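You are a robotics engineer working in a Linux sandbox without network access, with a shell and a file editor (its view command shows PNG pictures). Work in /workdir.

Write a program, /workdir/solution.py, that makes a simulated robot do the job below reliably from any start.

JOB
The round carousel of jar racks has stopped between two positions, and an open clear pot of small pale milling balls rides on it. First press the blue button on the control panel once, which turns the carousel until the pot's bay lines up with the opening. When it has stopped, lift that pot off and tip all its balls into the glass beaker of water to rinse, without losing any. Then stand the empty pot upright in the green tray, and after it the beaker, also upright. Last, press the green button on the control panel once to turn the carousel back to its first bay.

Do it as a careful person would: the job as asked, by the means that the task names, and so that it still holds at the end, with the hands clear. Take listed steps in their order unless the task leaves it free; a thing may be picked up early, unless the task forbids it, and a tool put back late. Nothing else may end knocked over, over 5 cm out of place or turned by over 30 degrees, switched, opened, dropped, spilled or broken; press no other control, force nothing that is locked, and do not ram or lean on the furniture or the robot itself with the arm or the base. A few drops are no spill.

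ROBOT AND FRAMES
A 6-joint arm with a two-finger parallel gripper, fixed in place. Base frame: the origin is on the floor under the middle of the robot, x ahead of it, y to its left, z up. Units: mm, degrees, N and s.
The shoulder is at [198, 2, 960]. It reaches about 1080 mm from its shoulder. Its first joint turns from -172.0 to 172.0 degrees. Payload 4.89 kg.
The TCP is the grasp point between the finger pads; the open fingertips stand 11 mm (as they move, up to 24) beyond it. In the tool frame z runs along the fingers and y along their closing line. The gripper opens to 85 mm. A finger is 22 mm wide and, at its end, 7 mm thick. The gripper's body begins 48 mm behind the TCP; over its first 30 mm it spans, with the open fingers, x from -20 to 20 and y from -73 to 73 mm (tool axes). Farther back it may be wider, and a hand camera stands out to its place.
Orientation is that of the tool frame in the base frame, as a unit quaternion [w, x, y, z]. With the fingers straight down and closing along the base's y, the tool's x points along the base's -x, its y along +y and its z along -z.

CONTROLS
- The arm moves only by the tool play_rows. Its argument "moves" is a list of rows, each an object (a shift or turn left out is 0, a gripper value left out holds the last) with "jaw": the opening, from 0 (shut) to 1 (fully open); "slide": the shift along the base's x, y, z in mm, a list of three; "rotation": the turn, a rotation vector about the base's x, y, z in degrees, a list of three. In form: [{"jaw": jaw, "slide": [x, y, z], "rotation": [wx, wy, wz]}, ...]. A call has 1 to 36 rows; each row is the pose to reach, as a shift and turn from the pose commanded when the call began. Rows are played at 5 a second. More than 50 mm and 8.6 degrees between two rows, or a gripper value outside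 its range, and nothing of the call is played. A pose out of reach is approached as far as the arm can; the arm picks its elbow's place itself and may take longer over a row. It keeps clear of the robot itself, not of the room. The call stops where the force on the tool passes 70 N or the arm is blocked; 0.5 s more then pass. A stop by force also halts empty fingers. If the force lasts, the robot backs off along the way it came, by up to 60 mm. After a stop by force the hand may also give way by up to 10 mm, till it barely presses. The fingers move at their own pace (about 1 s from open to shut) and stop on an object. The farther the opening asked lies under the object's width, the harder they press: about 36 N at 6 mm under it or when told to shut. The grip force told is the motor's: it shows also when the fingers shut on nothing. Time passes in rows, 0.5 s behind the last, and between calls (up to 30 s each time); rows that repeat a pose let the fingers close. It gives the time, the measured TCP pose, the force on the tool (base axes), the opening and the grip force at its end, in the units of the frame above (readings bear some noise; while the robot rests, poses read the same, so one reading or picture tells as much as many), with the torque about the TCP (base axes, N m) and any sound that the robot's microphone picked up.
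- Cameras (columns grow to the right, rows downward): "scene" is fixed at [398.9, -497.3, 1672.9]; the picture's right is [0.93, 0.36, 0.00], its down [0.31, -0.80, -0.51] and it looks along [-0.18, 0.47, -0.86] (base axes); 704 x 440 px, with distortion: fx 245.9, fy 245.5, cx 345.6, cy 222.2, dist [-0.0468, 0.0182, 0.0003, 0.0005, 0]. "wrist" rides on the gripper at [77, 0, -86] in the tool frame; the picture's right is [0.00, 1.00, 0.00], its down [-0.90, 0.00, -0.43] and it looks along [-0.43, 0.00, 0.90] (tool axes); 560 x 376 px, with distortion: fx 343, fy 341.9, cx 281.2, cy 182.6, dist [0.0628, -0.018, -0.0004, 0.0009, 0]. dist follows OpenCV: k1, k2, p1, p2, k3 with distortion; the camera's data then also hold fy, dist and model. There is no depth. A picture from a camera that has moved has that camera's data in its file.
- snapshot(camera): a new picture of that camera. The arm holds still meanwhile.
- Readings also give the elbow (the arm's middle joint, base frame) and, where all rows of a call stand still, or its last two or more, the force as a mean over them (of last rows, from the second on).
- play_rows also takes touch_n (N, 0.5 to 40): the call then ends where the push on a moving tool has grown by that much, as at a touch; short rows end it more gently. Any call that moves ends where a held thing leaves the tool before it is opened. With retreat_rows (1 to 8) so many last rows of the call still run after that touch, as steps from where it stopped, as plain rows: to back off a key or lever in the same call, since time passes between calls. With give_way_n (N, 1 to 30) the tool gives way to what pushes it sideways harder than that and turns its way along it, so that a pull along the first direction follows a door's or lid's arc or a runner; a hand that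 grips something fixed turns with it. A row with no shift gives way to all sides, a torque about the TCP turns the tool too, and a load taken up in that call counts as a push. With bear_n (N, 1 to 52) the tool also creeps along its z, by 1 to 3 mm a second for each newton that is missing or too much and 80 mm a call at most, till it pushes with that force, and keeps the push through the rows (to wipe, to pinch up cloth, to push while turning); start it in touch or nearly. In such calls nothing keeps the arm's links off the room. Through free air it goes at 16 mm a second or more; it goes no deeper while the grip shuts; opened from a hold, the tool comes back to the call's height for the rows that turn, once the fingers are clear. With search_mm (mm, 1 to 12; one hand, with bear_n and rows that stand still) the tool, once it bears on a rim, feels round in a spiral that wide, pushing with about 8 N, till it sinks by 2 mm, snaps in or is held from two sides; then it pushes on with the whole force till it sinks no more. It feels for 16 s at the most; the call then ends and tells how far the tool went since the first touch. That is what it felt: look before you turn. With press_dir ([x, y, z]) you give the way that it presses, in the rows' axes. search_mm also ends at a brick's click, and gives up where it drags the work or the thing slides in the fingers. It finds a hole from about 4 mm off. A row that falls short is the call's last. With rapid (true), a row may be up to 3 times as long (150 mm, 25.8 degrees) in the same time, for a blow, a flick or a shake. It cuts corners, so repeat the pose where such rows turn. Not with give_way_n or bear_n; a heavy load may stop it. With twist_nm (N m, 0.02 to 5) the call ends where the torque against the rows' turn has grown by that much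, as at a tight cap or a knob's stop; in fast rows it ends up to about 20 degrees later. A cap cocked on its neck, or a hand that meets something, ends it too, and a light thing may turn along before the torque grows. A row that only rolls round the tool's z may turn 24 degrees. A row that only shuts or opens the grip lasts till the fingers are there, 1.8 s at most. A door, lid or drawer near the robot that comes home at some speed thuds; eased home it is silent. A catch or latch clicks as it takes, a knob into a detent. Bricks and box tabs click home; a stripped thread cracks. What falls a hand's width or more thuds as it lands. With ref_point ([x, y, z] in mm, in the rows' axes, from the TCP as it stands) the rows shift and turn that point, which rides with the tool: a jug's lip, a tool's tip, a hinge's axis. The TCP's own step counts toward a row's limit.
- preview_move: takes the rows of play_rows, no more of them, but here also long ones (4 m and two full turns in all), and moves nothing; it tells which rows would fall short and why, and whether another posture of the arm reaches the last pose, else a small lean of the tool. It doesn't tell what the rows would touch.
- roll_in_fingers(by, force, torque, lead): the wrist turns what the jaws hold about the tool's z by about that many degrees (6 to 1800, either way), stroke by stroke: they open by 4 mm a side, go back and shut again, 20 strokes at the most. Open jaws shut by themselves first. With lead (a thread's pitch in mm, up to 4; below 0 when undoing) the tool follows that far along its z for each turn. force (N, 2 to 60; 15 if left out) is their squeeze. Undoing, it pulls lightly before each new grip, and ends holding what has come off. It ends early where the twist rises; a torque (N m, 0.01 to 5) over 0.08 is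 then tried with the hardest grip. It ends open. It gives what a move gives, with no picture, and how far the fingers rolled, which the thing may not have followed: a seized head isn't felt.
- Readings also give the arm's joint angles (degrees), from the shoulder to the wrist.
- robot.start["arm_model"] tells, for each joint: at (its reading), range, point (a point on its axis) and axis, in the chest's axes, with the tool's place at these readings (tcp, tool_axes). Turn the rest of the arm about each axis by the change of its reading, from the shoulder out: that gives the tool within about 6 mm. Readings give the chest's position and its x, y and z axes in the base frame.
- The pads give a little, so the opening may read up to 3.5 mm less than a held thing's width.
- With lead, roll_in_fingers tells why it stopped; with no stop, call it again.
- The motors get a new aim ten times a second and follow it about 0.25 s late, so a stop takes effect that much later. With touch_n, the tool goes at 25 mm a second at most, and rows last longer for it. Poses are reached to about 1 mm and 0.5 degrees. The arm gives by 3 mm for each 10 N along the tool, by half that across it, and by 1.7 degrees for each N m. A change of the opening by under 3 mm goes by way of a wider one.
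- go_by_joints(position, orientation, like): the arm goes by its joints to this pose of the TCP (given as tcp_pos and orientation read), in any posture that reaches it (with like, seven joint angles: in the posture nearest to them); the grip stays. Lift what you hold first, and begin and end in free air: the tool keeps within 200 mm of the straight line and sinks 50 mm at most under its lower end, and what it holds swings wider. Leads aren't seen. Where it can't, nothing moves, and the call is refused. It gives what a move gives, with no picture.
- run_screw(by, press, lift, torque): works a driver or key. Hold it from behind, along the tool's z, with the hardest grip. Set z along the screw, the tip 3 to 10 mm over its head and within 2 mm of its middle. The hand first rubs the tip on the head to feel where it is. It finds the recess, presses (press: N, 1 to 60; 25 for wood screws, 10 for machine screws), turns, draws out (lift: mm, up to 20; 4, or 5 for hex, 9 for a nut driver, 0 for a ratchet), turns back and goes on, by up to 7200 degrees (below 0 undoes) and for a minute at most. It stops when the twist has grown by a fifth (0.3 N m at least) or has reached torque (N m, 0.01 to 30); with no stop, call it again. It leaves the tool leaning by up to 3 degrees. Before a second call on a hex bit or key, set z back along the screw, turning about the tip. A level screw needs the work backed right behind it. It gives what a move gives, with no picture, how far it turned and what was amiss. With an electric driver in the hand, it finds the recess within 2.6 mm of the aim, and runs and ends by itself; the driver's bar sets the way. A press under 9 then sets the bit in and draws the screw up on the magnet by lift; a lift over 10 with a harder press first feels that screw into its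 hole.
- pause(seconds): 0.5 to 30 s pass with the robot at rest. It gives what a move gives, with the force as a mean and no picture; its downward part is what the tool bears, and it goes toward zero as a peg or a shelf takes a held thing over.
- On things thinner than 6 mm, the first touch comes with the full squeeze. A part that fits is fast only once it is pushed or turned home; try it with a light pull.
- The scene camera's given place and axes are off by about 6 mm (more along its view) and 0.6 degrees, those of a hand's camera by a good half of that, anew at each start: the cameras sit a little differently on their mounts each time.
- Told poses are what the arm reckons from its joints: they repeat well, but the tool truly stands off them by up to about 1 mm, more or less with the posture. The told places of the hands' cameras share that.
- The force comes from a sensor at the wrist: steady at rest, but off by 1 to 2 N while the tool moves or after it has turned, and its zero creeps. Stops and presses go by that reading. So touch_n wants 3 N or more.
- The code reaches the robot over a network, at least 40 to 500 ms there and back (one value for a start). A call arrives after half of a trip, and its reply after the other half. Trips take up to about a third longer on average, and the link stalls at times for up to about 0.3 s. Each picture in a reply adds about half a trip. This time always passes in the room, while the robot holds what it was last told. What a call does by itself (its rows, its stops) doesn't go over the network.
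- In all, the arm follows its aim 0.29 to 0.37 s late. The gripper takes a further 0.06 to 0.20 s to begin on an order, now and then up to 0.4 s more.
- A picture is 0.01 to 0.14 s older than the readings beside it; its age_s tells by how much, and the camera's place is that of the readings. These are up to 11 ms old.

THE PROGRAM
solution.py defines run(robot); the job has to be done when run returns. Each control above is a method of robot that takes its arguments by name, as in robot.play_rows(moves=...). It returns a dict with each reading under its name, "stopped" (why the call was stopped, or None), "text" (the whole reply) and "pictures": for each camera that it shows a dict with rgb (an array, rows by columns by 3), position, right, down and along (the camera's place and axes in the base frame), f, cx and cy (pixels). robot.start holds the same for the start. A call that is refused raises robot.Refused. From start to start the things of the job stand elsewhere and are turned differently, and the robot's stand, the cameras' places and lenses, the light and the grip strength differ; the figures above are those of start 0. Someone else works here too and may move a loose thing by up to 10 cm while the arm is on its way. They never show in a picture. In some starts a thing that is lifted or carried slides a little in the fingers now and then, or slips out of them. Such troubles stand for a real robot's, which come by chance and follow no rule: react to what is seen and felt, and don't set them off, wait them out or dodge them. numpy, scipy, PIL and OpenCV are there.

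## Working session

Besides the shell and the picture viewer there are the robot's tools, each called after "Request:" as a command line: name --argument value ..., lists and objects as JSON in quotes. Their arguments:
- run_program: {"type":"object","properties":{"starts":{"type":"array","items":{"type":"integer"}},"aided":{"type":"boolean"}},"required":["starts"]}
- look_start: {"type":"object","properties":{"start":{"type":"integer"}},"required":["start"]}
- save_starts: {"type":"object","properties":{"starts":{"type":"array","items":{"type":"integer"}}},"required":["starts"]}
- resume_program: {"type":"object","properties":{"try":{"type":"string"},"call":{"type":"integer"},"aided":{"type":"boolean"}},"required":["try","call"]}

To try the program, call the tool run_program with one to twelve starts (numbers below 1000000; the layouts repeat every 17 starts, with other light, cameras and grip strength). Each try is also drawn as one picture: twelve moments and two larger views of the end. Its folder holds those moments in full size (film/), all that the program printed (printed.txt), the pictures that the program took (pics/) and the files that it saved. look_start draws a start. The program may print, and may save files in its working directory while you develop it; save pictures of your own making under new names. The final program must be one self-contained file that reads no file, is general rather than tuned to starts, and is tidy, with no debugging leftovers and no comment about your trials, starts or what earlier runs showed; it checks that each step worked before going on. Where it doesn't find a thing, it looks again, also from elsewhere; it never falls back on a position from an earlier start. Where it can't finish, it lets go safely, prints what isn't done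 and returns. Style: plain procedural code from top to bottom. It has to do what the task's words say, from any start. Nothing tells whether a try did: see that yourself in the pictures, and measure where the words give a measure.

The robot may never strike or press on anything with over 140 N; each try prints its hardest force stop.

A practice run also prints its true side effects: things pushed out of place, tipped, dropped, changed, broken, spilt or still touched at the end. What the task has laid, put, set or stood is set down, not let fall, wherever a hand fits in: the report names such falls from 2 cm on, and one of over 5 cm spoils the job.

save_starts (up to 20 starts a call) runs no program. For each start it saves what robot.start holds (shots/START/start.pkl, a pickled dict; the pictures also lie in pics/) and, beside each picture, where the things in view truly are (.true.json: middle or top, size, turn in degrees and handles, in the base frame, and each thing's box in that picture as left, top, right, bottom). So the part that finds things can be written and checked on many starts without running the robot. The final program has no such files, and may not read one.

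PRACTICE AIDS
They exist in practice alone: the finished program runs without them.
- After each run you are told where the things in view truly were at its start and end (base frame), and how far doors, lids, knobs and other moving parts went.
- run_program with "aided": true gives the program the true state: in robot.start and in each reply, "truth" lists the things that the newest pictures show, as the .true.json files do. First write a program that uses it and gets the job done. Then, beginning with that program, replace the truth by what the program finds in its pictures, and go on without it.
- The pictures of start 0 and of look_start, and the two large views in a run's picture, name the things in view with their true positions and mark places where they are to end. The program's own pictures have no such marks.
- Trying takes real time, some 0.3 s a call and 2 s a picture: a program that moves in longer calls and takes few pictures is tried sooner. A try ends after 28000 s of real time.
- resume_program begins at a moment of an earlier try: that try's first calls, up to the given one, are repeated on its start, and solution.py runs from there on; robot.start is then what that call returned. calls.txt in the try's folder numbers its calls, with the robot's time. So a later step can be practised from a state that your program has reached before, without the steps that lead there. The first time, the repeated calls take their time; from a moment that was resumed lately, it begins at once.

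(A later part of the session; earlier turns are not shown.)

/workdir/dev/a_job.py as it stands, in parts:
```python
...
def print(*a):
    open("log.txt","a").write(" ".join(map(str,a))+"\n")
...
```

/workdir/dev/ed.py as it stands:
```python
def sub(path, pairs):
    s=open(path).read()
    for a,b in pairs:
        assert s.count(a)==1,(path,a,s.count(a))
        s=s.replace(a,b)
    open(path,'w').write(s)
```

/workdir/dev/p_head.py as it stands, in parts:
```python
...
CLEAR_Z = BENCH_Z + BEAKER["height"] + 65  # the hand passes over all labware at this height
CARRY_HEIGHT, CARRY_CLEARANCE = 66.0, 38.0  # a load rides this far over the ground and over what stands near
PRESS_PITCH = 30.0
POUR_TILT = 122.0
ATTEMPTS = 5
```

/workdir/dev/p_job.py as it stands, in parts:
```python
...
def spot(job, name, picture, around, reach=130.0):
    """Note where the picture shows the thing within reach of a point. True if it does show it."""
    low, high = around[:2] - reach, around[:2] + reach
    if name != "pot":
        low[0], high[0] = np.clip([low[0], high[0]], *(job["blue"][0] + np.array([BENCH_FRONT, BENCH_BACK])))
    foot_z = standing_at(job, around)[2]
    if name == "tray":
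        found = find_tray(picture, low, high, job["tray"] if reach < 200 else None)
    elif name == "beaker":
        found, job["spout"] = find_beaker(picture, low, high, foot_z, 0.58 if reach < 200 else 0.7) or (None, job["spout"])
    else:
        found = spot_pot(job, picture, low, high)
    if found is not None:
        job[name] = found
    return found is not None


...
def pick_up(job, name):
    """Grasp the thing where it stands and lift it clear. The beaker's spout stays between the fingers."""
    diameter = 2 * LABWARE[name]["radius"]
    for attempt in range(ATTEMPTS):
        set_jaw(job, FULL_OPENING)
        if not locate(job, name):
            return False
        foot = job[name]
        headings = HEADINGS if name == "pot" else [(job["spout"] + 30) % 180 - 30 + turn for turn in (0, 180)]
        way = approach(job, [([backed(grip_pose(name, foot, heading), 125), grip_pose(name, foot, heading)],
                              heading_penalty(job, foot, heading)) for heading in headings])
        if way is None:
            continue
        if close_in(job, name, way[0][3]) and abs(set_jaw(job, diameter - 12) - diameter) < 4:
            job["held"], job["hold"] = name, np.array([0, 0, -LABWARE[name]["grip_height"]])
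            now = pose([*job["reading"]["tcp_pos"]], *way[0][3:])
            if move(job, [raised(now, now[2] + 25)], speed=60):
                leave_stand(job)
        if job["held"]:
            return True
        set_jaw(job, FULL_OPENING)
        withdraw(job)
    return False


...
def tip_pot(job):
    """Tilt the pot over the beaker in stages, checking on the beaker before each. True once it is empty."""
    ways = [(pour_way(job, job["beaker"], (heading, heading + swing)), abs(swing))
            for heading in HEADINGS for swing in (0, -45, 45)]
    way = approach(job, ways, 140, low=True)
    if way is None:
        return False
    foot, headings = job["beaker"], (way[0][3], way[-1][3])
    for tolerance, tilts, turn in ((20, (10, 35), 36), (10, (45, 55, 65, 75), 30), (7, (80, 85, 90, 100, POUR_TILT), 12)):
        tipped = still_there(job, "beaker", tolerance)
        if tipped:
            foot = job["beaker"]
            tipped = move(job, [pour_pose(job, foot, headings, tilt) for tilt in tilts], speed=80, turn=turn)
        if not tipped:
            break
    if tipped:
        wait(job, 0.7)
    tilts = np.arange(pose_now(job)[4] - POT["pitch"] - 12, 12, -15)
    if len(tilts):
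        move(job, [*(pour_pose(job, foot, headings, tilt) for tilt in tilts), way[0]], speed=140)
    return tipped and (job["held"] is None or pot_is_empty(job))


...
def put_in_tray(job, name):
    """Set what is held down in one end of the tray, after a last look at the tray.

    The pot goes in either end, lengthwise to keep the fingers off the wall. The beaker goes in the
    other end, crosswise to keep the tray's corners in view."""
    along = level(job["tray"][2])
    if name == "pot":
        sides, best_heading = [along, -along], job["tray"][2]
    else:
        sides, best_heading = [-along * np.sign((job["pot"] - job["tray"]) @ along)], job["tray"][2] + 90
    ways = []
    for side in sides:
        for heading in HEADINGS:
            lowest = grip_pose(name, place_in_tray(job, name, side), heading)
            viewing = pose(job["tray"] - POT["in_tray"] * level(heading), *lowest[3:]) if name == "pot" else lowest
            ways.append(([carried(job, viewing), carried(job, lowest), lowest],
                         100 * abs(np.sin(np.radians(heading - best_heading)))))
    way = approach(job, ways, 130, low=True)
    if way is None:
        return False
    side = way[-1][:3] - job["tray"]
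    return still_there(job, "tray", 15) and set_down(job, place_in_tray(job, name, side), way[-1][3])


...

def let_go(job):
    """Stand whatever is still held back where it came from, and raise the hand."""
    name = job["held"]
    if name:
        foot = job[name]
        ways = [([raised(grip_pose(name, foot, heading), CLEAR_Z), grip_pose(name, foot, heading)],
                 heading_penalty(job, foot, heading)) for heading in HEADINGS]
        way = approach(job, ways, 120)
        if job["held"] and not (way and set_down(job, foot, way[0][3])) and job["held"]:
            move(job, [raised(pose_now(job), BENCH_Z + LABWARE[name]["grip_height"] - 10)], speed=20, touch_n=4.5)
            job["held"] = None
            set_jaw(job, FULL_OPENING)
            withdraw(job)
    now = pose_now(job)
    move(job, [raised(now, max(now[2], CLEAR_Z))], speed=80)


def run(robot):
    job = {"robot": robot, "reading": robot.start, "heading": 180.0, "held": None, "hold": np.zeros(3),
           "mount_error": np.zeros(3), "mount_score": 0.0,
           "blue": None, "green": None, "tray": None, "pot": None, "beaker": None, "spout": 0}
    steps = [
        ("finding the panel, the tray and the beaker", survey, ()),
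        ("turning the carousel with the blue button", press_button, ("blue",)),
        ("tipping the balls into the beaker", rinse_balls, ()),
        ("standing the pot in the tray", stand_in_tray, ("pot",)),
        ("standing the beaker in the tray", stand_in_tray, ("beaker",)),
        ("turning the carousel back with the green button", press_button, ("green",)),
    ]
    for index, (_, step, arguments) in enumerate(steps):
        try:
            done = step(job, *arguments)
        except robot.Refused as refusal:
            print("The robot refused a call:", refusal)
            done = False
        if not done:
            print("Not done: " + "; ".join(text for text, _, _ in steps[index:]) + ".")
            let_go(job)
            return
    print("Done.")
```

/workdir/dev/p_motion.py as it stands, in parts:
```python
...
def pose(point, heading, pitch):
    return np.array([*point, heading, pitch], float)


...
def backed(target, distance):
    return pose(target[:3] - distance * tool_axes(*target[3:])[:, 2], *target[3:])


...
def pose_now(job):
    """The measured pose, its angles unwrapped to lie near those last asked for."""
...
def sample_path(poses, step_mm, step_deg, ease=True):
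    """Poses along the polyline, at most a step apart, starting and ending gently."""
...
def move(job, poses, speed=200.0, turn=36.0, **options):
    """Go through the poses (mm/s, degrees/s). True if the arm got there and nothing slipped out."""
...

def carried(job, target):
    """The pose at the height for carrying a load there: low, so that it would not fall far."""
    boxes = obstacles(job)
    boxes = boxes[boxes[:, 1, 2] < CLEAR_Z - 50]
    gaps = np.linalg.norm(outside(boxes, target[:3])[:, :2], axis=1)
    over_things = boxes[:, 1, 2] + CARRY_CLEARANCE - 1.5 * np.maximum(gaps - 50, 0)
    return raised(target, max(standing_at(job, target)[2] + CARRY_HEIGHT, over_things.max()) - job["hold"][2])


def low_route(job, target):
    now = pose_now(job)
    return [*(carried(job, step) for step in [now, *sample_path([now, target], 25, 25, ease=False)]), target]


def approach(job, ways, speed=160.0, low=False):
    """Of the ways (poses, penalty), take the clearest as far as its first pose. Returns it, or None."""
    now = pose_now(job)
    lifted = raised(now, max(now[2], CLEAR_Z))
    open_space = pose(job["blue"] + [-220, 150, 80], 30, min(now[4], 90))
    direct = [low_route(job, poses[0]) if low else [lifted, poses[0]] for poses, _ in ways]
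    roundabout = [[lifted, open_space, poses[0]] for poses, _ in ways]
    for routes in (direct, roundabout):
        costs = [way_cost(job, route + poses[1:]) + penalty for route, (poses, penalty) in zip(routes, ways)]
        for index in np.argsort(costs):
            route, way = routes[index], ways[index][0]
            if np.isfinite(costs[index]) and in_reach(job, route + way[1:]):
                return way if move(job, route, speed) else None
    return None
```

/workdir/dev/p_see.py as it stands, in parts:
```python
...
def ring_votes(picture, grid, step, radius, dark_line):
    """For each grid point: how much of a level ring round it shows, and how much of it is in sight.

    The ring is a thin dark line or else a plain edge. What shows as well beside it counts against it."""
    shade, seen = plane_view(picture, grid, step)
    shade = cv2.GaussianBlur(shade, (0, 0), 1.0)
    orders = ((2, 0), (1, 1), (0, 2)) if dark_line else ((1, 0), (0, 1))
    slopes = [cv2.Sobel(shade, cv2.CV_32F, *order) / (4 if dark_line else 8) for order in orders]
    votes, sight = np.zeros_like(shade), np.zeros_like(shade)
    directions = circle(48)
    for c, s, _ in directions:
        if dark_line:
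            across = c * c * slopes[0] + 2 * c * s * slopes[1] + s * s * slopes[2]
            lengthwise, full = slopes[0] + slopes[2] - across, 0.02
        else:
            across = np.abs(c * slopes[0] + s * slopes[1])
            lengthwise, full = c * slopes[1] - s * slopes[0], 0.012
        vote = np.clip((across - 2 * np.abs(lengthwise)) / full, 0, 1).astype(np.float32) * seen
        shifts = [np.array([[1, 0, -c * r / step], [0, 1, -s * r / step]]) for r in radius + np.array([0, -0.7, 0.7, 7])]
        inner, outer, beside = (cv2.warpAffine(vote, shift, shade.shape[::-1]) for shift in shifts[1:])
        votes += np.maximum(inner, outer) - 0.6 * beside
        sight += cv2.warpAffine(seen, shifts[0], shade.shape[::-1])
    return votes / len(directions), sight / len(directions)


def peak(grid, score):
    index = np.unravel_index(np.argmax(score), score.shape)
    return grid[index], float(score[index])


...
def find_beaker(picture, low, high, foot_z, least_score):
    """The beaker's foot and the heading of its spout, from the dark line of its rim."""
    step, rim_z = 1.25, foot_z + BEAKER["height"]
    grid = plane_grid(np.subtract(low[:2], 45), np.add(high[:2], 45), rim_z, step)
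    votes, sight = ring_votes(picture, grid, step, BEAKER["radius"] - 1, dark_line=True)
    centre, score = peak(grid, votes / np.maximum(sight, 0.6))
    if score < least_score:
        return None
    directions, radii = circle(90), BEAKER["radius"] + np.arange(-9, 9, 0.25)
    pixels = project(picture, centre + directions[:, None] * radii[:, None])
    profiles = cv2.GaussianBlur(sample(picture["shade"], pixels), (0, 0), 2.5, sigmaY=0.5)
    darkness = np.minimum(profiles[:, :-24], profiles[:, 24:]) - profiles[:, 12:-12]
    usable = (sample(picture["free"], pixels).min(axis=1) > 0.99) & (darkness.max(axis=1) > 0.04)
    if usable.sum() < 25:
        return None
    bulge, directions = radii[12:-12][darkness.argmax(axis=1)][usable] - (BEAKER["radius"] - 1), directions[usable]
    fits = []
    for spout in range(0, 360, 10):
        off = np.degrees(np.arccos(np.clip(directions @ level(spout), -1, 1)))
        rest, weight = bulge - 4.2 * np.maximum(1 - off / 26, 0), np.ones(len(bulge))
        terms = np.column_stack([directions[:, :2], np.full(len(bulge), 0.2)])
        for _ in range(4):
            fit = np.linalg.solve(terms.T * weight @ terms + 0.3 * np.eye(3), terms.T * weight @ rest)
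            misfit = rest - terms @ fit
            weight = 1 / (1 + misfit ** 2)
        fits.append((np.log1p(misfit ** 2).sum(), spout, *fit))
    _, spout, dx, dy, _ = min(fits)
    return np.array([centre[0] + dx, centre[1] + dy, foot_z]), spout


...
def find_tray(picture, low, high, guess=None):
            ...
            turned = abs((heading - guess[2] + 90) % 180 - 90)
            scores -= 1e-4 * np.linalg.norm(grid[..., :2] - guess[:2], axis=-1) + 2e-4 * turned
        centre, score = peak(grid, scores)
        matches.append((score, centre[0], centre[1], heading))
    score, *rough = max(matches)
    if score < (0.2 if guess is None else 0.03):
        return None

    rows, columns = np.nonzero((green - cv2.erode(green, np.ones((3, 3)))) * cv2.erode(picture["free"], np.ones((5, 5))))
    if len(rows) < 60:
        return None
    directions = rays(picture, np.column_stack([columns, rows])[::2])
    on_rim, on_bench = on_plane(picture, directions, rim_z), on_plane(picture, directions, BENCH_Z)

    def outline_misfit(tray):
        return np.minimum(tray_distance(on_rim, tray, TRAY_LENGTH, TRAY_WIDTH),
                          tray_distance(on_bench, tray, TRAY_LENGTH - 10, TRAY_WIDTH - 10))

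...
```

```bash
cd /workdir; ls runs | tail -20; ls runs/020_start9 runs/020_start9/film | head -80; cat dev/z_stale.py; cat dev/z_dbg.py; sed -n 1,200p runs/020_start9/log.txt | cut -c1-220
```

```text
017_start54
017_start55
017_start56
017_start57
017_start58
018_start47
019_start52
019_start59
019_start60
019_start61
019_start62
019_start63
019_start64
019_start65
020_start2
020_start3
020_start4
020_start6
020_start7
020_start9
runs/020_start9:
01.pkl
02.pkl
03.pkl
04.pkl
05.pkl
06.pkl
07.pkl
08.pkl
09.pkl
10.pkl
11.pkl
12.pkl
13.pkl
14.pkl
15.pkl
16.pkl
17.pkl
18.pkl
19.pkl
20.pkl
21.pkl
22.pkl
23.pkl
24.pkl
25.pkl
26.pkl
27.pkl
28.pkl
29.pkl
30.pkl
31.pkl
32.pkl
33.pkl
34.pkl
35.pkl
36.pkl
37.pkl
38.pkl
calls.txt
film
film.png
log.txt
pics
printed.txt
solution.py

runs/020_start9/film:
00_0s.png
01_19s.png
02_37s.png
03_51s.png
04_70s.png
05_88s.png
06_111s.png
07_131s.png
08_158s.png
09_180s.png
10_216s.png
11_243s.png
_rng=[None]; _done=set()
def _shift(job,name,d):
    if _rng[0] is None: _rng[0]=np.random.default_rng(int(abs(job['robot'].start['tcp_pos'][0]*10)))
    v=d*level(_rng[0].uniform(0,360)); job[name]=job[name]+v
    if name=='tray': job[name][2]+=_rng[0].uniform(-20,20)
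    _log('STALE',name,_r(v)); return v
_sv=survey
def survey(job):
    r=_sv(job); _shift(job,'beaker',95); _shift(job,'tray',95); return r
_lc=locate
def locate(job,name):
    r=_lc(job,name)
    if r and job['held'] is None and job.get('on') and name!='tray' and name not in _done:
        _done.add(name); _shift(job,name,50 if name=='pot' else 95)
    return r
_pu=pick_up
def pick_up(job,name):
    job['on']=True; r=_pu(job,name)
    if name=='beaker' and 'tray2' not in _done:
        _done.add('tray2'); v=_shift(job,'tray',70); job['pot']=job['pot']+v
    return r


import pickle as _pk, time as _t
_N=[0,0]
def _log(*a):
    open("log.txt","a").write("  "*_N[1]+" ".join(map(str,a))+"\n")
def _r(v):
    return None if v is None else np.round(np.asarray(v,float),1).tolist()
_look=look
def look(job):
    p=_look(job); _N[0]+=1; p['n']=_N[0]
    _pk.dump(dict(pictures={'wrist':{k:v for k,v in p.items() if k not in('shade','free')}},job={k:v for k,v in job.items() if k not in('robot','reading')},reading={k:v for k,v in job['reading'].items() if k not in('pictures','truth')}),open(f"{_N[0]:02d}.pkl",'wb'))
    return p
_SC=[]
_peak=peak
def peak(g,s):
    r=_peak(g,s); _SC.append(r[1]); return r
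_spot=spot
def spot(job,name,picture,around,reach=130.0):
    old=job[name]; _SC.clear(); ok=_spot(job,name,picture,around,reach)
    _log(f"#{picture['n']} spot",name,ok,_r(job[name]),'score %.2f'%max(_SC+[-1]),'shift',None if old is None else _r(np.linalg.norm(job[name][:2]-old[:2])),'reach',reach,job['spout'] if name=='beaker' else '',('hold',_r(job['hold'])) if job['held']=='pot' else '')
    return ok
_move=move
def move(job,poses,*a,**k):
    ok=_move(job,poses,*a,**k); r=job['reading']
    if not ok: _log('STOP t',r['time_s'],_r(pose_now(job)),'w',r['grip_width'],'F',r['wrist_force'],r.get('heard',''),str(r['stopped'])[:150])
    elif r.get('heard'): _log('HEARD',r['heard'])
    return ok
_cb=count_balls
def count_balls(p):
    n=_cb(p); _log(f"#{p['n']} balls",n); return n
_cs=changed_share
def changed_share(a,b):
    v=_cs(a,b); _log(f"change #{a['n']}-#{b['n']} {v:.4f}"); return v
def _wrap(name):
    f=globals()[name]
    def g(job,*a,**k):
        _log('>',name,[x for x in a if isinstance(x,str)],'t',job['reading']['time_s']); _N[1]+=1
        r=f(job,*a,**k); _N[1]-=1
        _log('<',name,_r(r[0]) if isinstance(r,list) else r, ('blue',_r(job['blue']),'mount',_r(job['mount_error']),round(job['mount_score'],2)) if name in('survey','press_button') else '','w',job['reading']['grip_width']); return r
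    globals()[name]=g
for _n in 'survey locate press_button pick_up tip_pot put_in_tray stands_in_tray let_go'.split(): _wrap(_n)
_ir=in_reach
def in_reach(job,poses):
    r=_ir(job,poses)
    if not r: _log('UNREACH',_r(poses[-1]))
    return r
_ap=approach
def approach(job,ways,*a,**k):
    r=_ap(job,ways,*a,**k); _log('approach',None if r is None else _r(r[0])); return r
> survey [] t 0.0
  #1 spot tray True [569.5, -177.7, 28.7] score 0.96 shift None reach 400.0  
  #1 spot beaker False None score 0.54 shift None reach 400.0 0 
  > locate ['beaker'] t 9.8
    UNREACH [294.2, -193.3, 1254.0, 0.0, 60.0]
    UNREACH [300.7, -242.6, 1254.0, 15.0, 60.0]
    UNREACH [300.7, -144.0, 1254.0, -15.0, 60.0]
    approach [319.7, -288.5, 1254.0, 30.0, 60.0]
    #2 spot beaker True [348.7, -176.4, 854.0] score 0.98 shift None reach 350.0 300 
  < locate True  w 85.3
< survey True ('blue', [604.5, -573.3, 1018.1], 'mount', [-4.6, -0.8, 2.0], 0.76) w 85.3
STALE beaker [-4.1, 94.9, 0.0]
STALE tray [6.1, 94.8, 0.0]
> press_button ['blue'] t 15.6
  approach [424.5, -573.3, 1098.1, 0.0, 30.0]
  STOP t 32.0 [574.3, -574.2, 1021.2, -0.2, 30.0] w 0.0 F [-3.7, 0.3, -0.3] click stopped in row 11: the force on the tool changed by as much as was asked; the commanded pose now lies on the row's line, as far along as t
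  change #5-#6 0.0000
  change #3-#6 0.0656
< press_button True ('blue', [603.3, -574.1, 1018.2], 'mount', [-4.6, -0.8, 2.0], 0.76) w 0.0
> pick_up ['pot'] t 37.2
  > locate ['pot'] t 40.7
    approach [595.2, -324.1, 1098.0, 0.0, 45.0]
    #7 spot pot True [803.3, -340.1, 883.0] score 0.64 shift None reach 130.0  
  < locate True  w 85.3
  STALE pot [-44.8, -22.2, 0.0]
  approach [670.2, -362.3, 1003.4, 0.0, 45.0]
  #8 spot pot True [803.5, -340.3, 883.0] score 0.59 shift 50.1 reach 130.0  
  > locate ['pot'] t 55.7
    approach [595.4, -340.3, 1098.0, 0.0, 45.0]
    #9 spot pot True [803.5, -340.3, 883.0] score 0.60 shift 0.0 reach 130.0  
  < locate True  w 85.3
  approach [715.2, -340.3, 1003.4, 0.0, 45.0]
  #10 spot pot True [802.5, -341.3, 883.0] score 0.72 shift 1.4 reach 130.0  
  #11 spot pot True [801.5, -340.3, 883.0] score 0.77 shift 1.4 reach 130.0  
  #12 spot pot True [803.5, -340.3, 883.0] score 0.63 shift 2.0 reach 130.0  
< pick_up True  w 46.8
> tip_pot [] t 79.5
  approach [344.6, -181.5, 1010.0, 90.0, 45.0]
  #14 spot beaker True [197.0, -93.0, 850.0] score 0.59 shift 148.1 reach 130.0 260 ('hold', [2.0, -0.6, -33.5])
< tip_pot False  w 46.3
> locate ['beaker'] t 86.2
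  approach [250.9, -294.0, 1065.0, 105.0, 45.0]
  #15 spot beaker True [315.8, -156.5, 850.0] score 0.91 shift 134.7 reach 130.0 280 ('hold', [-3.0, -0.6, -34.5])
< locate True  w 46.3
> tip_pot [] t 90.4
  approach [245.1, -227.2, 1010.0, 45.0, 45.0]
  #16 spot beaker True [315.3, -156.7, 850.0] score 0.98 shift 0.5 reach 130.0 280 ('hold', [-4.5, -0.6, -35.5])
  #17 spot beaker True [316.0, -156.3, 850.0] score 0.97 shift 0.7 reach 130.0 280 ('hold', [-4.5, -0.6, -34.0])
  #18 spot beaker True [314.9, -157.1, 850.0] score 0.81 shift 1.3 reach 130.0 280 ('hold', [-5.0, -0.6, -34.0])
  #19 balls 0
< tip_pot True  w 46.3
> put_in_tray ['pot'] t 118.0
  approach [538.9, -119.7, 965.3, 45.0, 45.0]
  #20 spot tray True [568.6, -180.6, 29.9] score 0.23 shift 97.9 reach 130.0  ('hold', [-4.5, -0.6, -35.5])
< put_in_tray False  w 46.3
> locate ['tray'] t 124.3
  approach [388.4, -284.6, 1069.0, 30.0, 45.0]
  #21 spot tray True [568.6, -178.8, 29.0] score 0.95 shift 1.8 reach 130.0  ('hold', [-2.0, 0.0, -31.0])
< locate True  w 46.3
> put_in_tray ['pot'] t 129.4
  approach [523.5, -204.8, 951.0, 30.0, 45.0]
  #22 spot tray True [567.5, -181.0, 30.0] score 0.43 shift 2.5 reach 130.0  ('hold', [3.5, -0.6, -32.5])
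  STOP t 142.6 [522.5, -207.2, 891.9, 30.3, 45.0] w 46.3 F [0.4, 0.2, 0.5]  stopped in row 18: the force on the tool changed by as much as was asked; the commanded pose now lies on the row's line, as far along as the too
< put_in_tray True  w 68.5
> stands_in_tray ['pot'] t 147.5
  #23 spot tray True [568.4, -179.5, 29.1] score 0.85 shift 1.8 reach 130.0  
  #23 spot pot True [524.4, -206.0, 854.0] score 0.85 shift 2.2 reach 60  
< stands_in_tray True  w 68.5
> pick_up ['beaker'] t 147.5
  > locate ['beaker'] t 150.4
    approach [222.8, -249.2, 1065.0, 45.0, 60.0]
    #24 spot beaker True [314.8, -157.0, 850.0] score 0.97 shift 0.1 reach 130.0 70 
  < locate True  w 85.3
  STALE beaker [88.5, -34.6, 0.0]
  approach [403.3, -191.6, 1046.0, 70.0, 90.0]
  #25 spot beaker True [316.0, -157.2, 850.0] score 0.75 shift 93.9 reach 130.0 150 
  > locate ['beaker'] t 165.1
    approach [282.2, -283.0, 1065.0, 75.0, 60.0]
    #26 spot beaker True [315.3, -157.5, 850.0] score 0.91 shift 0.7 reach 130.0 290 
  < locate True  w 85.3
  approach [315.3, -157.5, 1046.0, 110.0, 90.0]
  #27 spot beaker True [316.7, -156.2, 850.0] score 0.91 shift 2.0 reach 130.0 280 
  #28 spot beaker True [316.9, -156.3, 850.0] score 0.91 shift 0.2 reach 130.0 280 
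< pick_up True  w 69.6
STALE tray [-4.7, -69.8, 0.0]
> put_in_tray ['beaker'] t 186.2
  approach [607.1, -241.8, 1001.8, 105.0, 90.0]
  #29 spot tray True [569.1, -178.7, 29.1] score 0.33 shift 70.9 reach 130.0  
< put_in_tray False  w 69.6
> locate ['tray'] t 191.0
  approach [572.5, -191.2, 1069.0, 105.0, 90.0]
  #30 spot tray True [569.7, -179.5, 29.8] score 0.53 shift 1.0 reach 130.0  
< locate True  w 69.6
> locate ['pot'] t 194.4
  approach [523.1, -288.4, 1069.0, 105.0, 90.0]
  #31 spot pot True [526.8, -206.9, 854.0] score 0.56 shift 69.4 reach 130.0  
< locate True  w 69.6
> put_in_tray ['beaker'] t 198.2
  approach [607.9, -157.6, 1004.3, 120.0, 90.0]
  #32 spot tray True [570.5, -179.7, 29.3] score 0.42 shift 0.8 reach 130.0  
  STOP t 211.2 [608.9, -158.7, 925.5, 120.0, 89.8] w 69.6 F [-0.2, -0.4, -1.9]  stopped in row 21: the force on the tool changed by as much as was asked; the commanded pose now lies on the row's line, as far along as the
< put_in_tray True  w 85.3
> stands_in_tray ['beaker'] t 215.9
  #33 spot tray True [569.4, -179.3, 29.4] score 0.34 shift 1.2 reach 130.0  
  #33 spot beaker True [609.9, -157.5, 854.0] score 0.81 shift 1.2 reach 60 40 
< stands_in_tray True  w 85.3
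> press_button ['green'] t 215.9
  approach [423.3, -574.1, 1098.2, 0.0, 30.0]
  STOP t 234.2 [574.6, -628.6, 1021.4, -0.1, 30.0] w 0.0 F [-3.7, 1.2, -0.3] click stopped in row 11: the force on the tool changed by as much as was asked; the commanded pose now lies on the row's line, as far along as 
  change #36-#37 0.0609
  change #37-#38 0.0000
  change #34-#38 0.0770
< press_button True ('blue', [602.2, -574.0, 1018.4], 'mount', [-4.6, -0.8, 2.0], 0.76) w 0.0
```

```bash
cd /workdir; cat dev/mont.py; cat dev/t_see.py | head -40; ls runs/020_start9/pics | head -20; python dev/mont.py 3 1 $(ls runs/020_start9/pics/*wrist.png | sed -n 13,15p) runs/020_start9/film/04_70s.png runs/020_start9/film/05_88s.png runs/020_start9/film/06_111s.png
```

```text
import sys,pickle,numpy as np,cv2
# mont.py cols scale files...
cols=int(sys.argv[1]); sc=float(sys.argv[2]); ims=[]
for f in sys.argv[3:]:
    if f.endswith('.pkl'):
        im=list(pickle.load(open(f,'rb'))['pictures'].values())[0]['rgb'][...,::-1].copy()
    else: im=cv2.imread(f)
    im=cv2.resize(im,None,fx=sc,fy=sc,interpolation=cv2.INTER_CUBIC if sc>1 else cv2.INTER_AREA)
    cv2.putText(im,'/'.join(f.split('/')[-3:]).replace('runs/','').replace('/pics',''),(3,14),0,0.45,(0,255,255),1); ims.append(im)
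h=max(i.shape[0] for i in ims); w=max(i.shape[1] for i in ims)
W=np.zeros((h*((len(ims)+cols-1)//cols),w*cols,3),np.uint8)
for k,i in enumerate(ims): W[h*(k//cols):h*(k//cols)+i.shape[0],w*(k%cols):w*(k%cols)+i.shape[1]]=i
cv2.imwrite('/workdir/v.png',W)
from data import *
import sys,time
exec(open('p_head.py').read()+open('p_motion.py').read()+open('p_see.py').read()+open('p_job.py').read())
np.set_printoptions(suppress=True,linewidth=220,precision=2)
MOUNT=pickle.load(open('mount.pkl','rb'))
def prep(p,w,held):
    p['shade']=np.log(p['rgb'].astype(np.float32).mean(axis=2)+12); p.setdefault('hold',np.array([0,0,-LABWARE[held]['grip_height'] if held else 0])); p['free']=free_mask(p,w,held); return p
def L(run,tag):
    out=[]
    for p in load(run,tag):
        p['position']=p['position']+p['R']@MOUNT.get(run,np.zeros(3)); p['axes']=p['R']; w=p['rd']['grip_width']
        out.append(prep(p,w,'pot' if abs(w-47)<3 else 'beaker' if abs(w-70.4)<1 else None))
    return out
def U(path):
    r=pickle.load(open(path,'rb')); p=r['pictures']['wrist']; p['job']=r['job']; p['rd']=r['reading']
    return prep(p,r['reading']['grip_width'],r['job']['held'])
def foot(T,n): return np.array([*T[n]['centre'][:2],T[n]['foot_top_z'][0]])
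000_scene.json
000_scene.png
000_wrist.json
000_wrist.png
005_wrist.json
005_wrist.png
012_wrist.json
012_wrist.png
017_wrist.json
017_wrist.png
020_wrist.json
020_wrist.png
025_wrist.json
025_wrist.png
028_wrist.json
028_wrist.png
033_wrist.json
033_wrist.png
036_wrist.json
036_wrist.png
```

View /workdir/v.png

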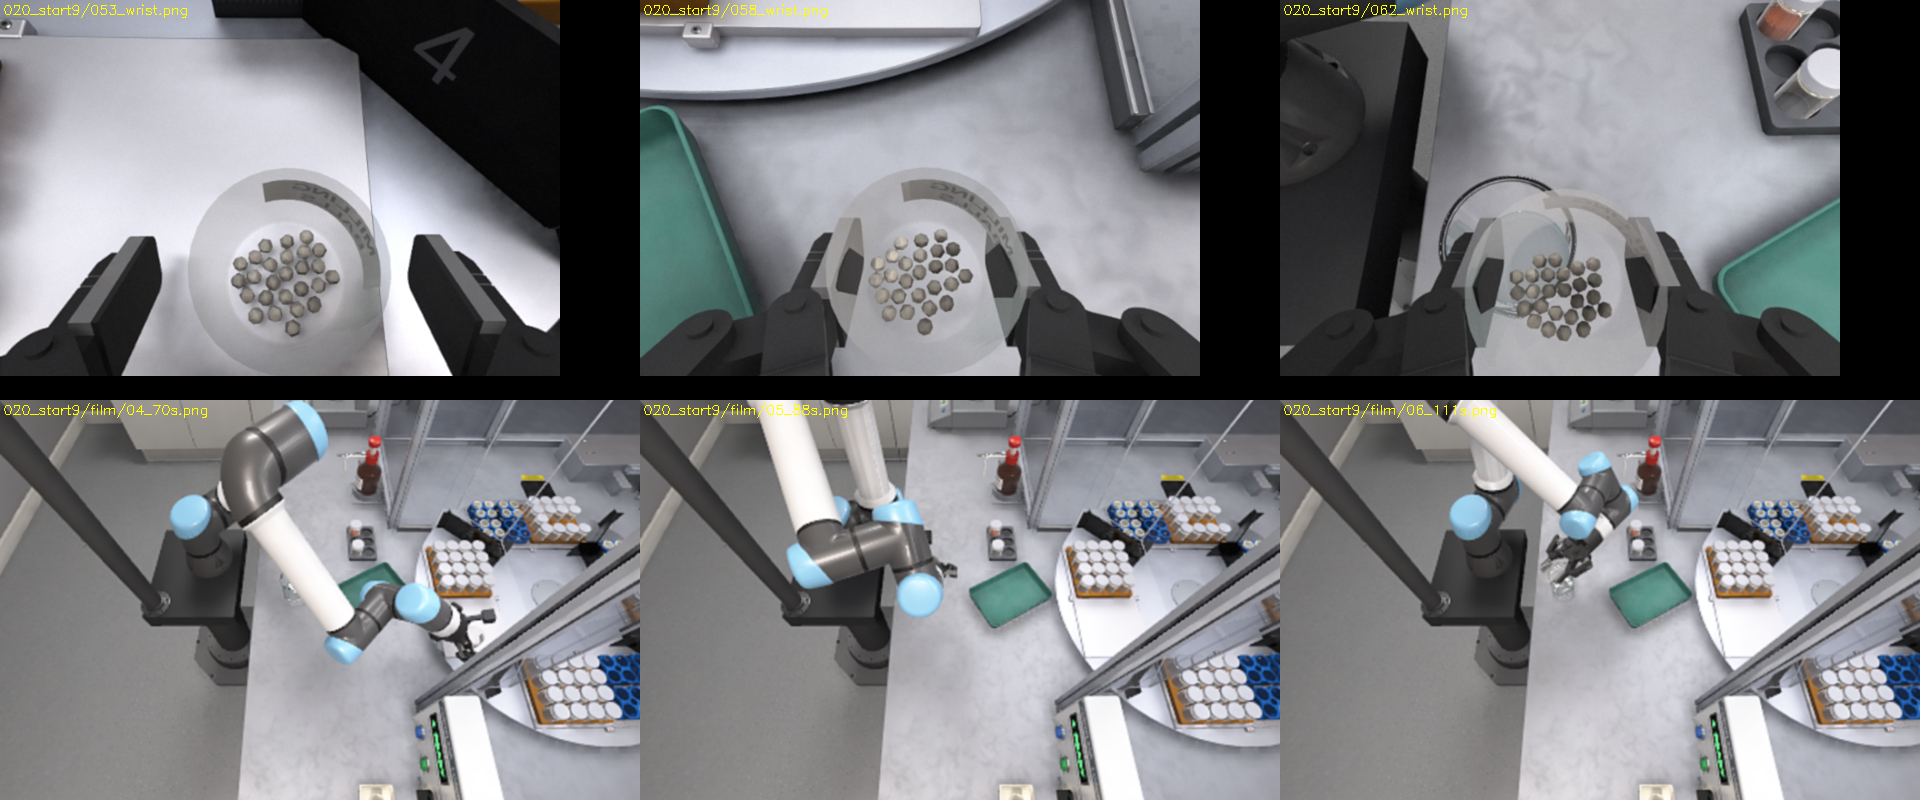

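```bash
cd /workdir/dev; mkdir -p old/v5 && cp p_head.py p_motion.py p_see.py p_job.py old/v5/; cat ed.py; python - <<'E'
from ed import sub
sub('p_head.py',[
('''CARRY_HEIGHT, CARRY_CLEARANCE = 66.0, 38.0  # a load rides this far over the ground and over what stands near
''','''CARRY_HEIGHT, CARRY_CLEARANCE = 66.0, 38.0  # a load rides this far over the ground and over what stands near
BERTH, WIDE_BERTH = 50.0, 140.0  # what counts as near; wide where a thing may have been moved since it was seen
'''),
])
sub('p_motion.py',[
('def carried(job, target):','def carried(job, target, berth=BERTH):'),
('np.maximum(gaps - 50, 0)','np.maximum(gaps - berth, 0)'),
('''def low_route(job, target):
    now = pose_now(job)
    return [*(carried(job, step) for step in [now, *sample_path([now, target], 25, 25, ease=False)]), target]
''','''def low_route(job, target, berth=BERTH):
    now = pose_now(job)
    steps = [now, *sample_path([now, target], 25, 25, ease=False)]
    return [*(carried(job, step, berth) for step in steps), target]
'''),
('''def approach(job, ways, speed=160.0, low=False):
    """Of the ways (poses, penalty), take the clearest as far as its first pose. Returns it, or None."""
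''','''def approach(job, ways, speed=160.0, berth=None):
    """Of the ways (poses, penalty), take the clearest as far as its first pose. Returns it, or None.

    With a berth the hand goes by the low route, otherwise above all labware."""
'''),
('low_route(job, poses[0]) if low else','low_route(job, poses[0], berth) if berth else'),
])
sub('p_job.py',[
('approach(job, ways, 140, low=True)','approach(job, ways, 140, WIDE_BERTH)'),
('approach(job, ways, 130, low=True)','approach(job, ways, 130, BERTH)'),
])
sub('p_see.py',[
('''    centre, score = peak(grid, votes / np.maximum(sight, 0.6))
''','''    searched = ((grid[..., :2] > low[:2]) & (grid[..., :2] < high[:2])).all(axis=-1)
    centre, score = peak(grid, searched * votes / np.maximum(sight, 0.6))
'''),
])
E
grep -h "spot beaker" ../runs/01[5-9]*/log.txt ../runs/020*/log.txt | awk '{for(i=1;i<=NF;i++) if($i=="score") print $4, $(i+1)}' | sort | awk '{k=$1" "substr($2,1,3); c[k]++} END{for(k in c) print k,c[k]}' | sort; grep  "spot beaker True" ../runs/01[5-9]*/log.txt ../runs/020*/log.txt | grep -E "score 0.(5|6[0-6])" | cut -c1-170
```

```text
def sub(path, pairs):
    s=open(path).read()
    for a,b in pairs:
        assert s.count(a)==1,(path,a,s.count(a))
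        s=s.replace(a,b)
    open(path,'w').write(s)
False 0.5 3
False 0.6 2
True 0.5 2
True 0.7 15
True 0.8 25
True 0.9 155
True 1.0 6
../runs/020_start2/log.txt:  #24 spot beaker True [393.7, -389.2, 850.0] score 0.59 shift 96.7 reach 130.0 0 
../runs/020_start9/log.txt:  #14 spot beaker True [197.0, -93.0, 850.0] score 0.59 shift 148.1 reach 130.0 260 ('hold', [2.0, -0.6, -33.5])
```

```bash
cd /workdir; grep  "spot beaker" runs/*/log.txt | grep -E "score 0.(5|6|7[0-5])" | cut -c1-170; awk 'length>120{print FILENAME": "FNR": "length}' dev/p_head.py dev/p_motion.py dev/p_see.py dev/p_job.py
```

```text
runs/007_start19/log.txt:  #23 spot beaker False [395.9, -387.2, 850.0] score 0.53 shift 0.0 reach 130.0 20
runs/007_start19/log.txt:  #27 spot beaker False [396.0, -387.4, 850.0] score 0.52 shift 0.0 reach 130.0 30
runs/007_start19/log.txt:  #31 spot beaker False [396.2, -387.2, 850.0] score 0.52 shift 0.0 reach 130.0 20
runs/007_start19/log.txt:  #35 spot beaker False [396.0, -387.3, 850.0] score 0.51 shift 0.0 reach 130.0 20
runs/007_start19/log.txt:  #39 spot beaker False [396.1, -387.3, 850.0] score 0.53 shift 0.0 reach 130.0 20
runs/008_start20/log.txt:  #28 spot beaker True [540.7, -369.0, 854.0] score 0.74 shift 2.4 reach 60 160
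runs/008_start21/log.txt:  #22 spot beaker True [483.0, -133.8, 854.0] score 0.71 shift 2.2 reach 60 40
runs/008_start23/log.txt:  #24 spot beaker True [633.9, -175.6, 854.0] score 0.74 shift 1.3 reach 60 200
runs/009_start24/log.txt:  #22 spot beaker True [519.3, -148.2, 854.0] score 0.65 shift 0.5 reach 60 120
runs/009_start28/log.txt:  #22 spot beaker True [370.8, 18.3, 854.0] score 0.75 shift 3.7 reach 60 110
runs/009_start30/log.txt:  #12 spot beaker True [292.8, -335.4, 850.0] score 0.64 shift 2.3 reach 130.0 340
runs/009_start33/log.txt:  #28 spot beaker True [633.6, -314.8, 854.0] score 0.70 shift 3.2 reach 60 340
runs/010_start34/log.txt:  #20 spot beaker True [462.2, -171.6, 854.0] score 0.73 shift 1.1 reach 60 320
runs/010_start37/log.txt:  #20 spot beaker True [568.6, -273.8, 854.0] score 0.71 shift 3.1 reach 60 40
runs/010_start38/log.txt:  #11 spot beaker True [422.9, -450.9, 850.0] score 0.72 shift 31.4 reach 130.0 20
runs/010_start40/log.txt:  #20 spot beaker True [723.1, -192.6, 854.0] score 0.75 shift 0.4 reach 60 320
runs/010_start41/log.txt:  #1 spot beaker False None score 0.61 shift None reach 400.0 0
runs/010_start43/log.txt:  #1 spot beaker False None score 0.52 shift None reach 400.0 0
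runs/010_start45/log.txt:  #20 spot beaker True [370.8, 15.6, 854.0] score 0.75 shift 1.7 reach 60 100
runs/011_start38/log.txt:  #20 spot beaker True [489.7, -134.3, 854.0] score 0.74 shift 0.2 reach 60 30 
runs/013_start46/log.txt:  #1 spot beaker False None score 0.52 shift None reach 400.0 0 
runs/013_start47/log.txt:  #11 spot beaker False [293.9, -334.3, 854.0] score 0.53 shift 0.0 reach 130.0 350 ('hold', [0.5, 0.0, -31.5])
runs/013_start47/log.txt:  #12 spot beaker False [293.9, -334.3, 854.0] score 0.53 shift 0.0 reach 130.0 350 ('hold', [1.0, 0.0, -32.5])
runs/013_start47/log.txt:  #13 spot beaker False [293.9, -334.3, 854.0] score 0.52 shift 0.0 reach 130.0 350 ('hold', [1.0, 0.0, -32.5])
runs/013_start47/log.txt:  #14 spot beaker False [293.9, -334.3, 854.0] score 0.53 shift 0.0 reach 130.0 350 ('hold', [1.0, 0.0, -32.5])
runs/013_start47/log.txt:  #15 spot beaker False [293.9, -334.3, 854.0] score 0.53 shift 0.0 reach 130.0 350 ('hold', [1.0, 0.0, -32.5])
runs/013_start47/log.txt:  #16 spot beaker False [293.9, -334.3, 854.0] score 0.55 shift 0.0 reach 130.0 350 ('hold', [0.5, 0.0, -32.0])
runs/013_start47/log.txt:  #17 spot beaker False [293.9, -334.3, 854.0] score 0.55 shift 0.0 reach 130.0 350 ('hold', [1.0, 0.0, -32.5])
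runs/013_start47/log.txt:  #18 spot beaker False [293.9, -334.3, 854.0] score 0.53 shift 0.0 reach 350.0 350 ('hold', [1.0, 0.0, -32.5])
runs/013_start47/log.txt:  #19 spot beaker False [293.9, -334.3, 854.0] score 0.51 shift 0.0 reach 350.0 350 ('hold', [1.5, -0.6, -31.5])
runs/013_start49/log.txt:  #21 spot beaker True [646.5, -286.2, 854.0] score 0.72 shift 0.7 reach 60 30 
runs/013_start50/log.txt:  #21 spot beaker True [628.0, -317.8, 854.0] score 0.69 shift 0.8 reach 60 30 
runs/017_start54/log.txt:  #21 spot beaker True [566.7, -275.5, 854.0] score 0.74 shift 2.6 reach 60 50 
runs/017_start58/log.txt:  #1 spot beaker False None score 0.65 shift None reach 400.0 0 
runs/017_start58/log.txt:  #22 spot beaker True [516.3, -153.4, 854.0] score 0.70 shift 3.0 reach 60 60 
runs/019_start60/log.txt:  #1 spot beaker False None score 0.55 shift None reach 400.0 0 
runs/019_start63/log.txt:  #1 spot beaker False None score 0.53 shift None reach 400.0 0 
runs/019_start65/log.txt:  #21 spot beaker True [416.9, -36.7, 854.0] score 0.75 shift 1.5 reach 60 250 
runs/020_start2/log.txt:  #24 spot beaker True [393.7, -389.2, 850.0] score 0.59 shift 96.7 reach 130.0 0 
runs/020_start7/log.txt:  #1 spot beaker False None score 0.65 shift None reach 400.0 0 
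runs/020_start9/log.txt:  #1 spot beaker False None score 0.54 shift None reach 400.0 0 
runs/020_start9/log.txt:  #14 spot beaker True [197.0, -93.0, 850.0] score 0.59 shift 148.1 reach 130.0 260 ('hold', [2.0, -0.6, -33.5])
runs/020_start9/log.txt:  #25 spot beaker True [316.0, -157.2, 850.0] score 0.75 shift 93.9 reach 130.0 150 
dev/p_see.py: 102: 121
dev/p_see.py: 282: 121
dev/p_job.py: 54: 123
dev/p_job.py: 287: 122
```

```bash
cd /workdir/dev; python - <<'E'
from ed import sub
sub('p_see.py',[
('''        shifts = [np.array([[1, 0, -c * r / step], [0, 1, -s * r / step]]) for r in radius + np.array([0, -0.7, 0.7, 7])]
''','''        shifts = [np.array([[1, 0, -c * r], [0, 1, -s * r]]) for r in (radius + np.array([0, -0.7, 0.7, 7])) / step]
'''),
('''    rows, columns = np.nonzero((green - cv2.erode(green, np.ones((3, 3)))) * cv2.erode(picture["free"], np.ones((5, 5))))
''','''    border = green - cv2.erode(green, np.ones((3, 3)))
    rows, columns = np.nonzero(border * cv2.erode(picture["free"], np.ones((5, 5))))
'''),
])
sub('p_job.py',[
('''        found, job["spout"] = find_beaker(picture, low, high, foot_z, 0.58 if reach < 200 else 0.7) or (None, job["spout"])
''','''        least_score = 0.62 if reach < 200 else 0.7
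        found, job["spout"] = find_beaker(picture, low, high, foot_z, least_score) or (None, job["spout"])
'''),
('''    for tolerance, tilts, turn in ((20, (10, 35), 36), (10, (45, 55, 65, 75), 30), (7, (80, 85, 90, 100, POUR_TILT), 12)):
''','''    for tolerance, tilts, turn in POUR_STAGES:
'''),
('''def run(robot):
''','''def carry_out(job, step, *arguments):
    try:
        return step(job, *arguments)
    except job["robot"].Refused as refusal:
        print("The robot refused a call:", refusal)
        return False


def run(robot):
'''),
('''        try:
            done = step(job, *arguments)
        except robot.Refused as refusal:
            print("The robot refused a call:", refusal)
            done = False
        if not done:
''','''        if not carry_out(job, step, *arguments):
'''),
('''            let_go(job)
            return
''','''            carry_out(job, let_go)
            return
'''),
('''    now = pose_now(job)
    move(job, [backed(now, 60), raised''','''    now = pose_now(job)
    move(job, [backed(now, 60), raised'''),
('''            now = pose([*job["reading"]["tcp_pos"]], *way[0][3:])
''','''            now = pose(job["reading"]["tcp_pos"], *way[0][3:])
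'''),
])
sub('p_head.py',[
('''POUR_TILT = 122.0
ATTEMPTS = 5
''','''ATTEMPTS = 5

# Each stage of the pour: how far the beaker may be found from its last place, the pot's tilts, degrees a second.
POUR_TILT = 122.0
POUR_STAGES = [(20, (10, 35), 36), (10, (45, 55, 65, 75), 30), (7, (80, 85, 90, 100, POUR_TILT), 12)]
'''),
])
E
sh mk.sh; cat z_stale.py >> ../solution.py; awk 'length>120{print FILENAME": "FNR": "length}' p_head.py p_motion.py p_see.py p_job.py
python - <<'E'
import ast,re,collections
src=''.join(open(f).read() for f in ('p_head.py','p_motion.py','p_see.py','p_job.py'))
t=ast.parse(src)
loads=collections.Counter(n.id for n in ast.walk(t) if isinstance(n,ast.Name) and isinstance(n.ctx,ast.Load))
for n in t.body:
    if isinstance(n,ast.FunctionDef):
        if not loads[n.name]: print('unused fn',n.name)
        l={x.id for x in ast.walk(n) if isinstance(x,ast.Name) and isinstance(x.ctx,ast.Load)}
        s={x.id for x in ast.walk(n) if isinstance(x,ast.Name) and isinstance(x.ctx,ast.Store)}|{a.arg for a in n.args.args}
        if s-l-{'_'}: print(n.name,'unused',s-l-{'_'})
    elif isinstance(n,ast.Assign):
        for x in ast.walk(n.targets[0]):
            if isinstance(x,ast.Name) and not loads[x.id]: print('unused const',x.id)
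print(len(src.splitlines()))
E
```

```text
pick_up unused {'attempt'}
unused fn run
964
```

Request:
run_program --starts '[9,2]'

```text
start 9: the program ran to its end; ended at 274 s after 148 calls; force stops 0; side effects: none; picture: runs/021_start9/film.png
truly, at the start (base frame, mm): back button middle [602.0, -575.0, 1018.0], slid to -0.0 (shut 0.0, open 4.0); ball pot middle [801.0, -64.0, 913.0], turned -2.0 degrees; lab beaker middle [350.0, -177.0, 897.0], turned 116.0 degrees; jar tray top [568.0, -180.0, 854.0], turned 29.0 degrees; next button middle [602.0, -630.0, 1018.0], slid to -0.0 (shut 0.0, open 4.0)
truly, at the end (base frame, mm): back button middle [602.0, -575.0, 1018.0], slid to -0.0 (shut 0.0, open 4.0); ball pot middle [524.0, -204.0, 884.0], turned -105.0 degrees; lab beaker middle [610.0, -160.0, 901.0], turned 127.0 degrees; jar tray top [568.0, -180.0, 854.0], turned 29.0 degrees; next button middle [602.0, -630.0, 1018.0], slid to -0.0 (shut 0.0, open 4.0); cell light switch middle [597.0, -685.0, 1016.0], turned to 90.0 degrees (shut 0.0, open 90.0); emergency stop button middle [580.0, -740.0, 1093.0], slid to 0.0 (shut 0.0, open 8.0); cell power switch middle [598.0, -740.0, 1016.0], turned to 90.0 degrees (shut 0.0, open 90.0); crucible middle [533.0, -695.0, 872.0], turned -90.0 degrees; crucible middle [533.0, -740.0, 872.0], turned -53.0 degrees; firing tray middle [535.0, -720.0, 857.0], turned -92.0 degrees; jar mixer middle [495.0, -945.0, 900.0], turned -90.0 degrees
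truly, parts that move: back button slides from 0 (shut) to 4 (open) mm: -0 at the start, -0 to 3.1 on the way, -0 at the end; next button slides from 0 (shut) to 4 (open) mm: -0 at the start, -0 to 3.3 on the way, -0 at the end; cell light switch turns from 0 (shut) to 90 (open) degrees: 90 at the start, 90 to 90 on the way, 90 at the end; emergency stop button slides from 0 (shut) to 8 (open) mm: 0 at the start, 0 to 0 on the way, 0 at the end; cell power switch turns from 0 (shut) to 90 (open) degrees: 90 at the start, 90 to 90 on the way, 90 at the end
Done.

start 2: the program ran to its end; ended at 199 s after 152 calls; force stops 0; side effects: none; picture: runs/021_start2/film.png
truly, at the start (base frame, mm): back button middle [652.0, -525.0, 1018.0], slid to -0.0 (shut 0.0, open 4.0); ball pot middle [848.0, -3.0, 913.0], turned 166.0 degrees; lab beaker middle [398.0, -388.0, 897.0], turned -157.0 degrees; jar tray top [404.0, -99.0, 854.0], turned -67.0 degrees; next button middle [652.0, -580.0, 1018.0], slid to -0.0 (shut 0.0, open 4.0); jar tray middle [404.0, -99.0, 864.0], turned -67.0 degrees
truly, at the end (base frame, mm): back button middle [652.0, -525.0, 1018.0], slid to -0.0 (shut 0.0, open 4.0); ball pot middle [424.0, -149.0, 884.0], turned -22.0 degrees; lab beaker middle [387.0, -57.0, 901.0], turned 157.0 degrees; jar tray top [404.0, -99.0, 854.0], turned -67.0 degrees; next button middle [652.0, -580.0, 1018.0], slid to -0.0 (shut 0.0, open 4.0); cell light switch middle [647.0, -635.0, 1016.0], turned to 90.0 degrees (shut 0.0, open 90.0); emergency stop button middle [630.0, -690.0, 1093.0], slid to 0.0 (shut 0.0, open 8.0); cell power switch middle [648.0, -690.0, 1016.0], turned to 90.0 degrees (shut 0.0, open 90.0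); crucible middle [583.0, -645.0, 872.0], turned -90.0 degrees; crucible middle [583.0, -690.0, 872.0], turned -53.0 degrees; firing tray middle [585.0, -670.0, 857.0], turned -92.0 degrees; jar mixer middle [545.0, -895.0, 900.0], turned -90.0 degrees
truly, parts that move: back button slides from 0 (shut) to 4 (open) mm: -0 at the start, -0 to 3.2 on the way, -0 at the end; next button slides from 0 (shut) to 4 (open) mm: -0 at the start, -0 to 3.1 on the way, -0 at the end; emergency stop button slides from 0 (shut) to 8 (open) mm: 0 at the start, 0 to 0 on the way, 0 at the end; cell light switch turns from 0 (shut) to 90 (open) degrees: 90 at the start, 90 to 90 on the way, 90 at the end; cell power switch turns from 0 (shut) to 90 (open) degrees: 90 at the start, 90 to 90 on the way, 90 at the end; mixer hood turns from 0 (shut) to 80 (open) degrees: -0 at the start, -0 to -0 on the way, -0 at the end; ethanol pump slides from 0 (shut) to 20 (open) mm: -0 at the start, -0 to -0 on the way, -0 at the end
Done.
```

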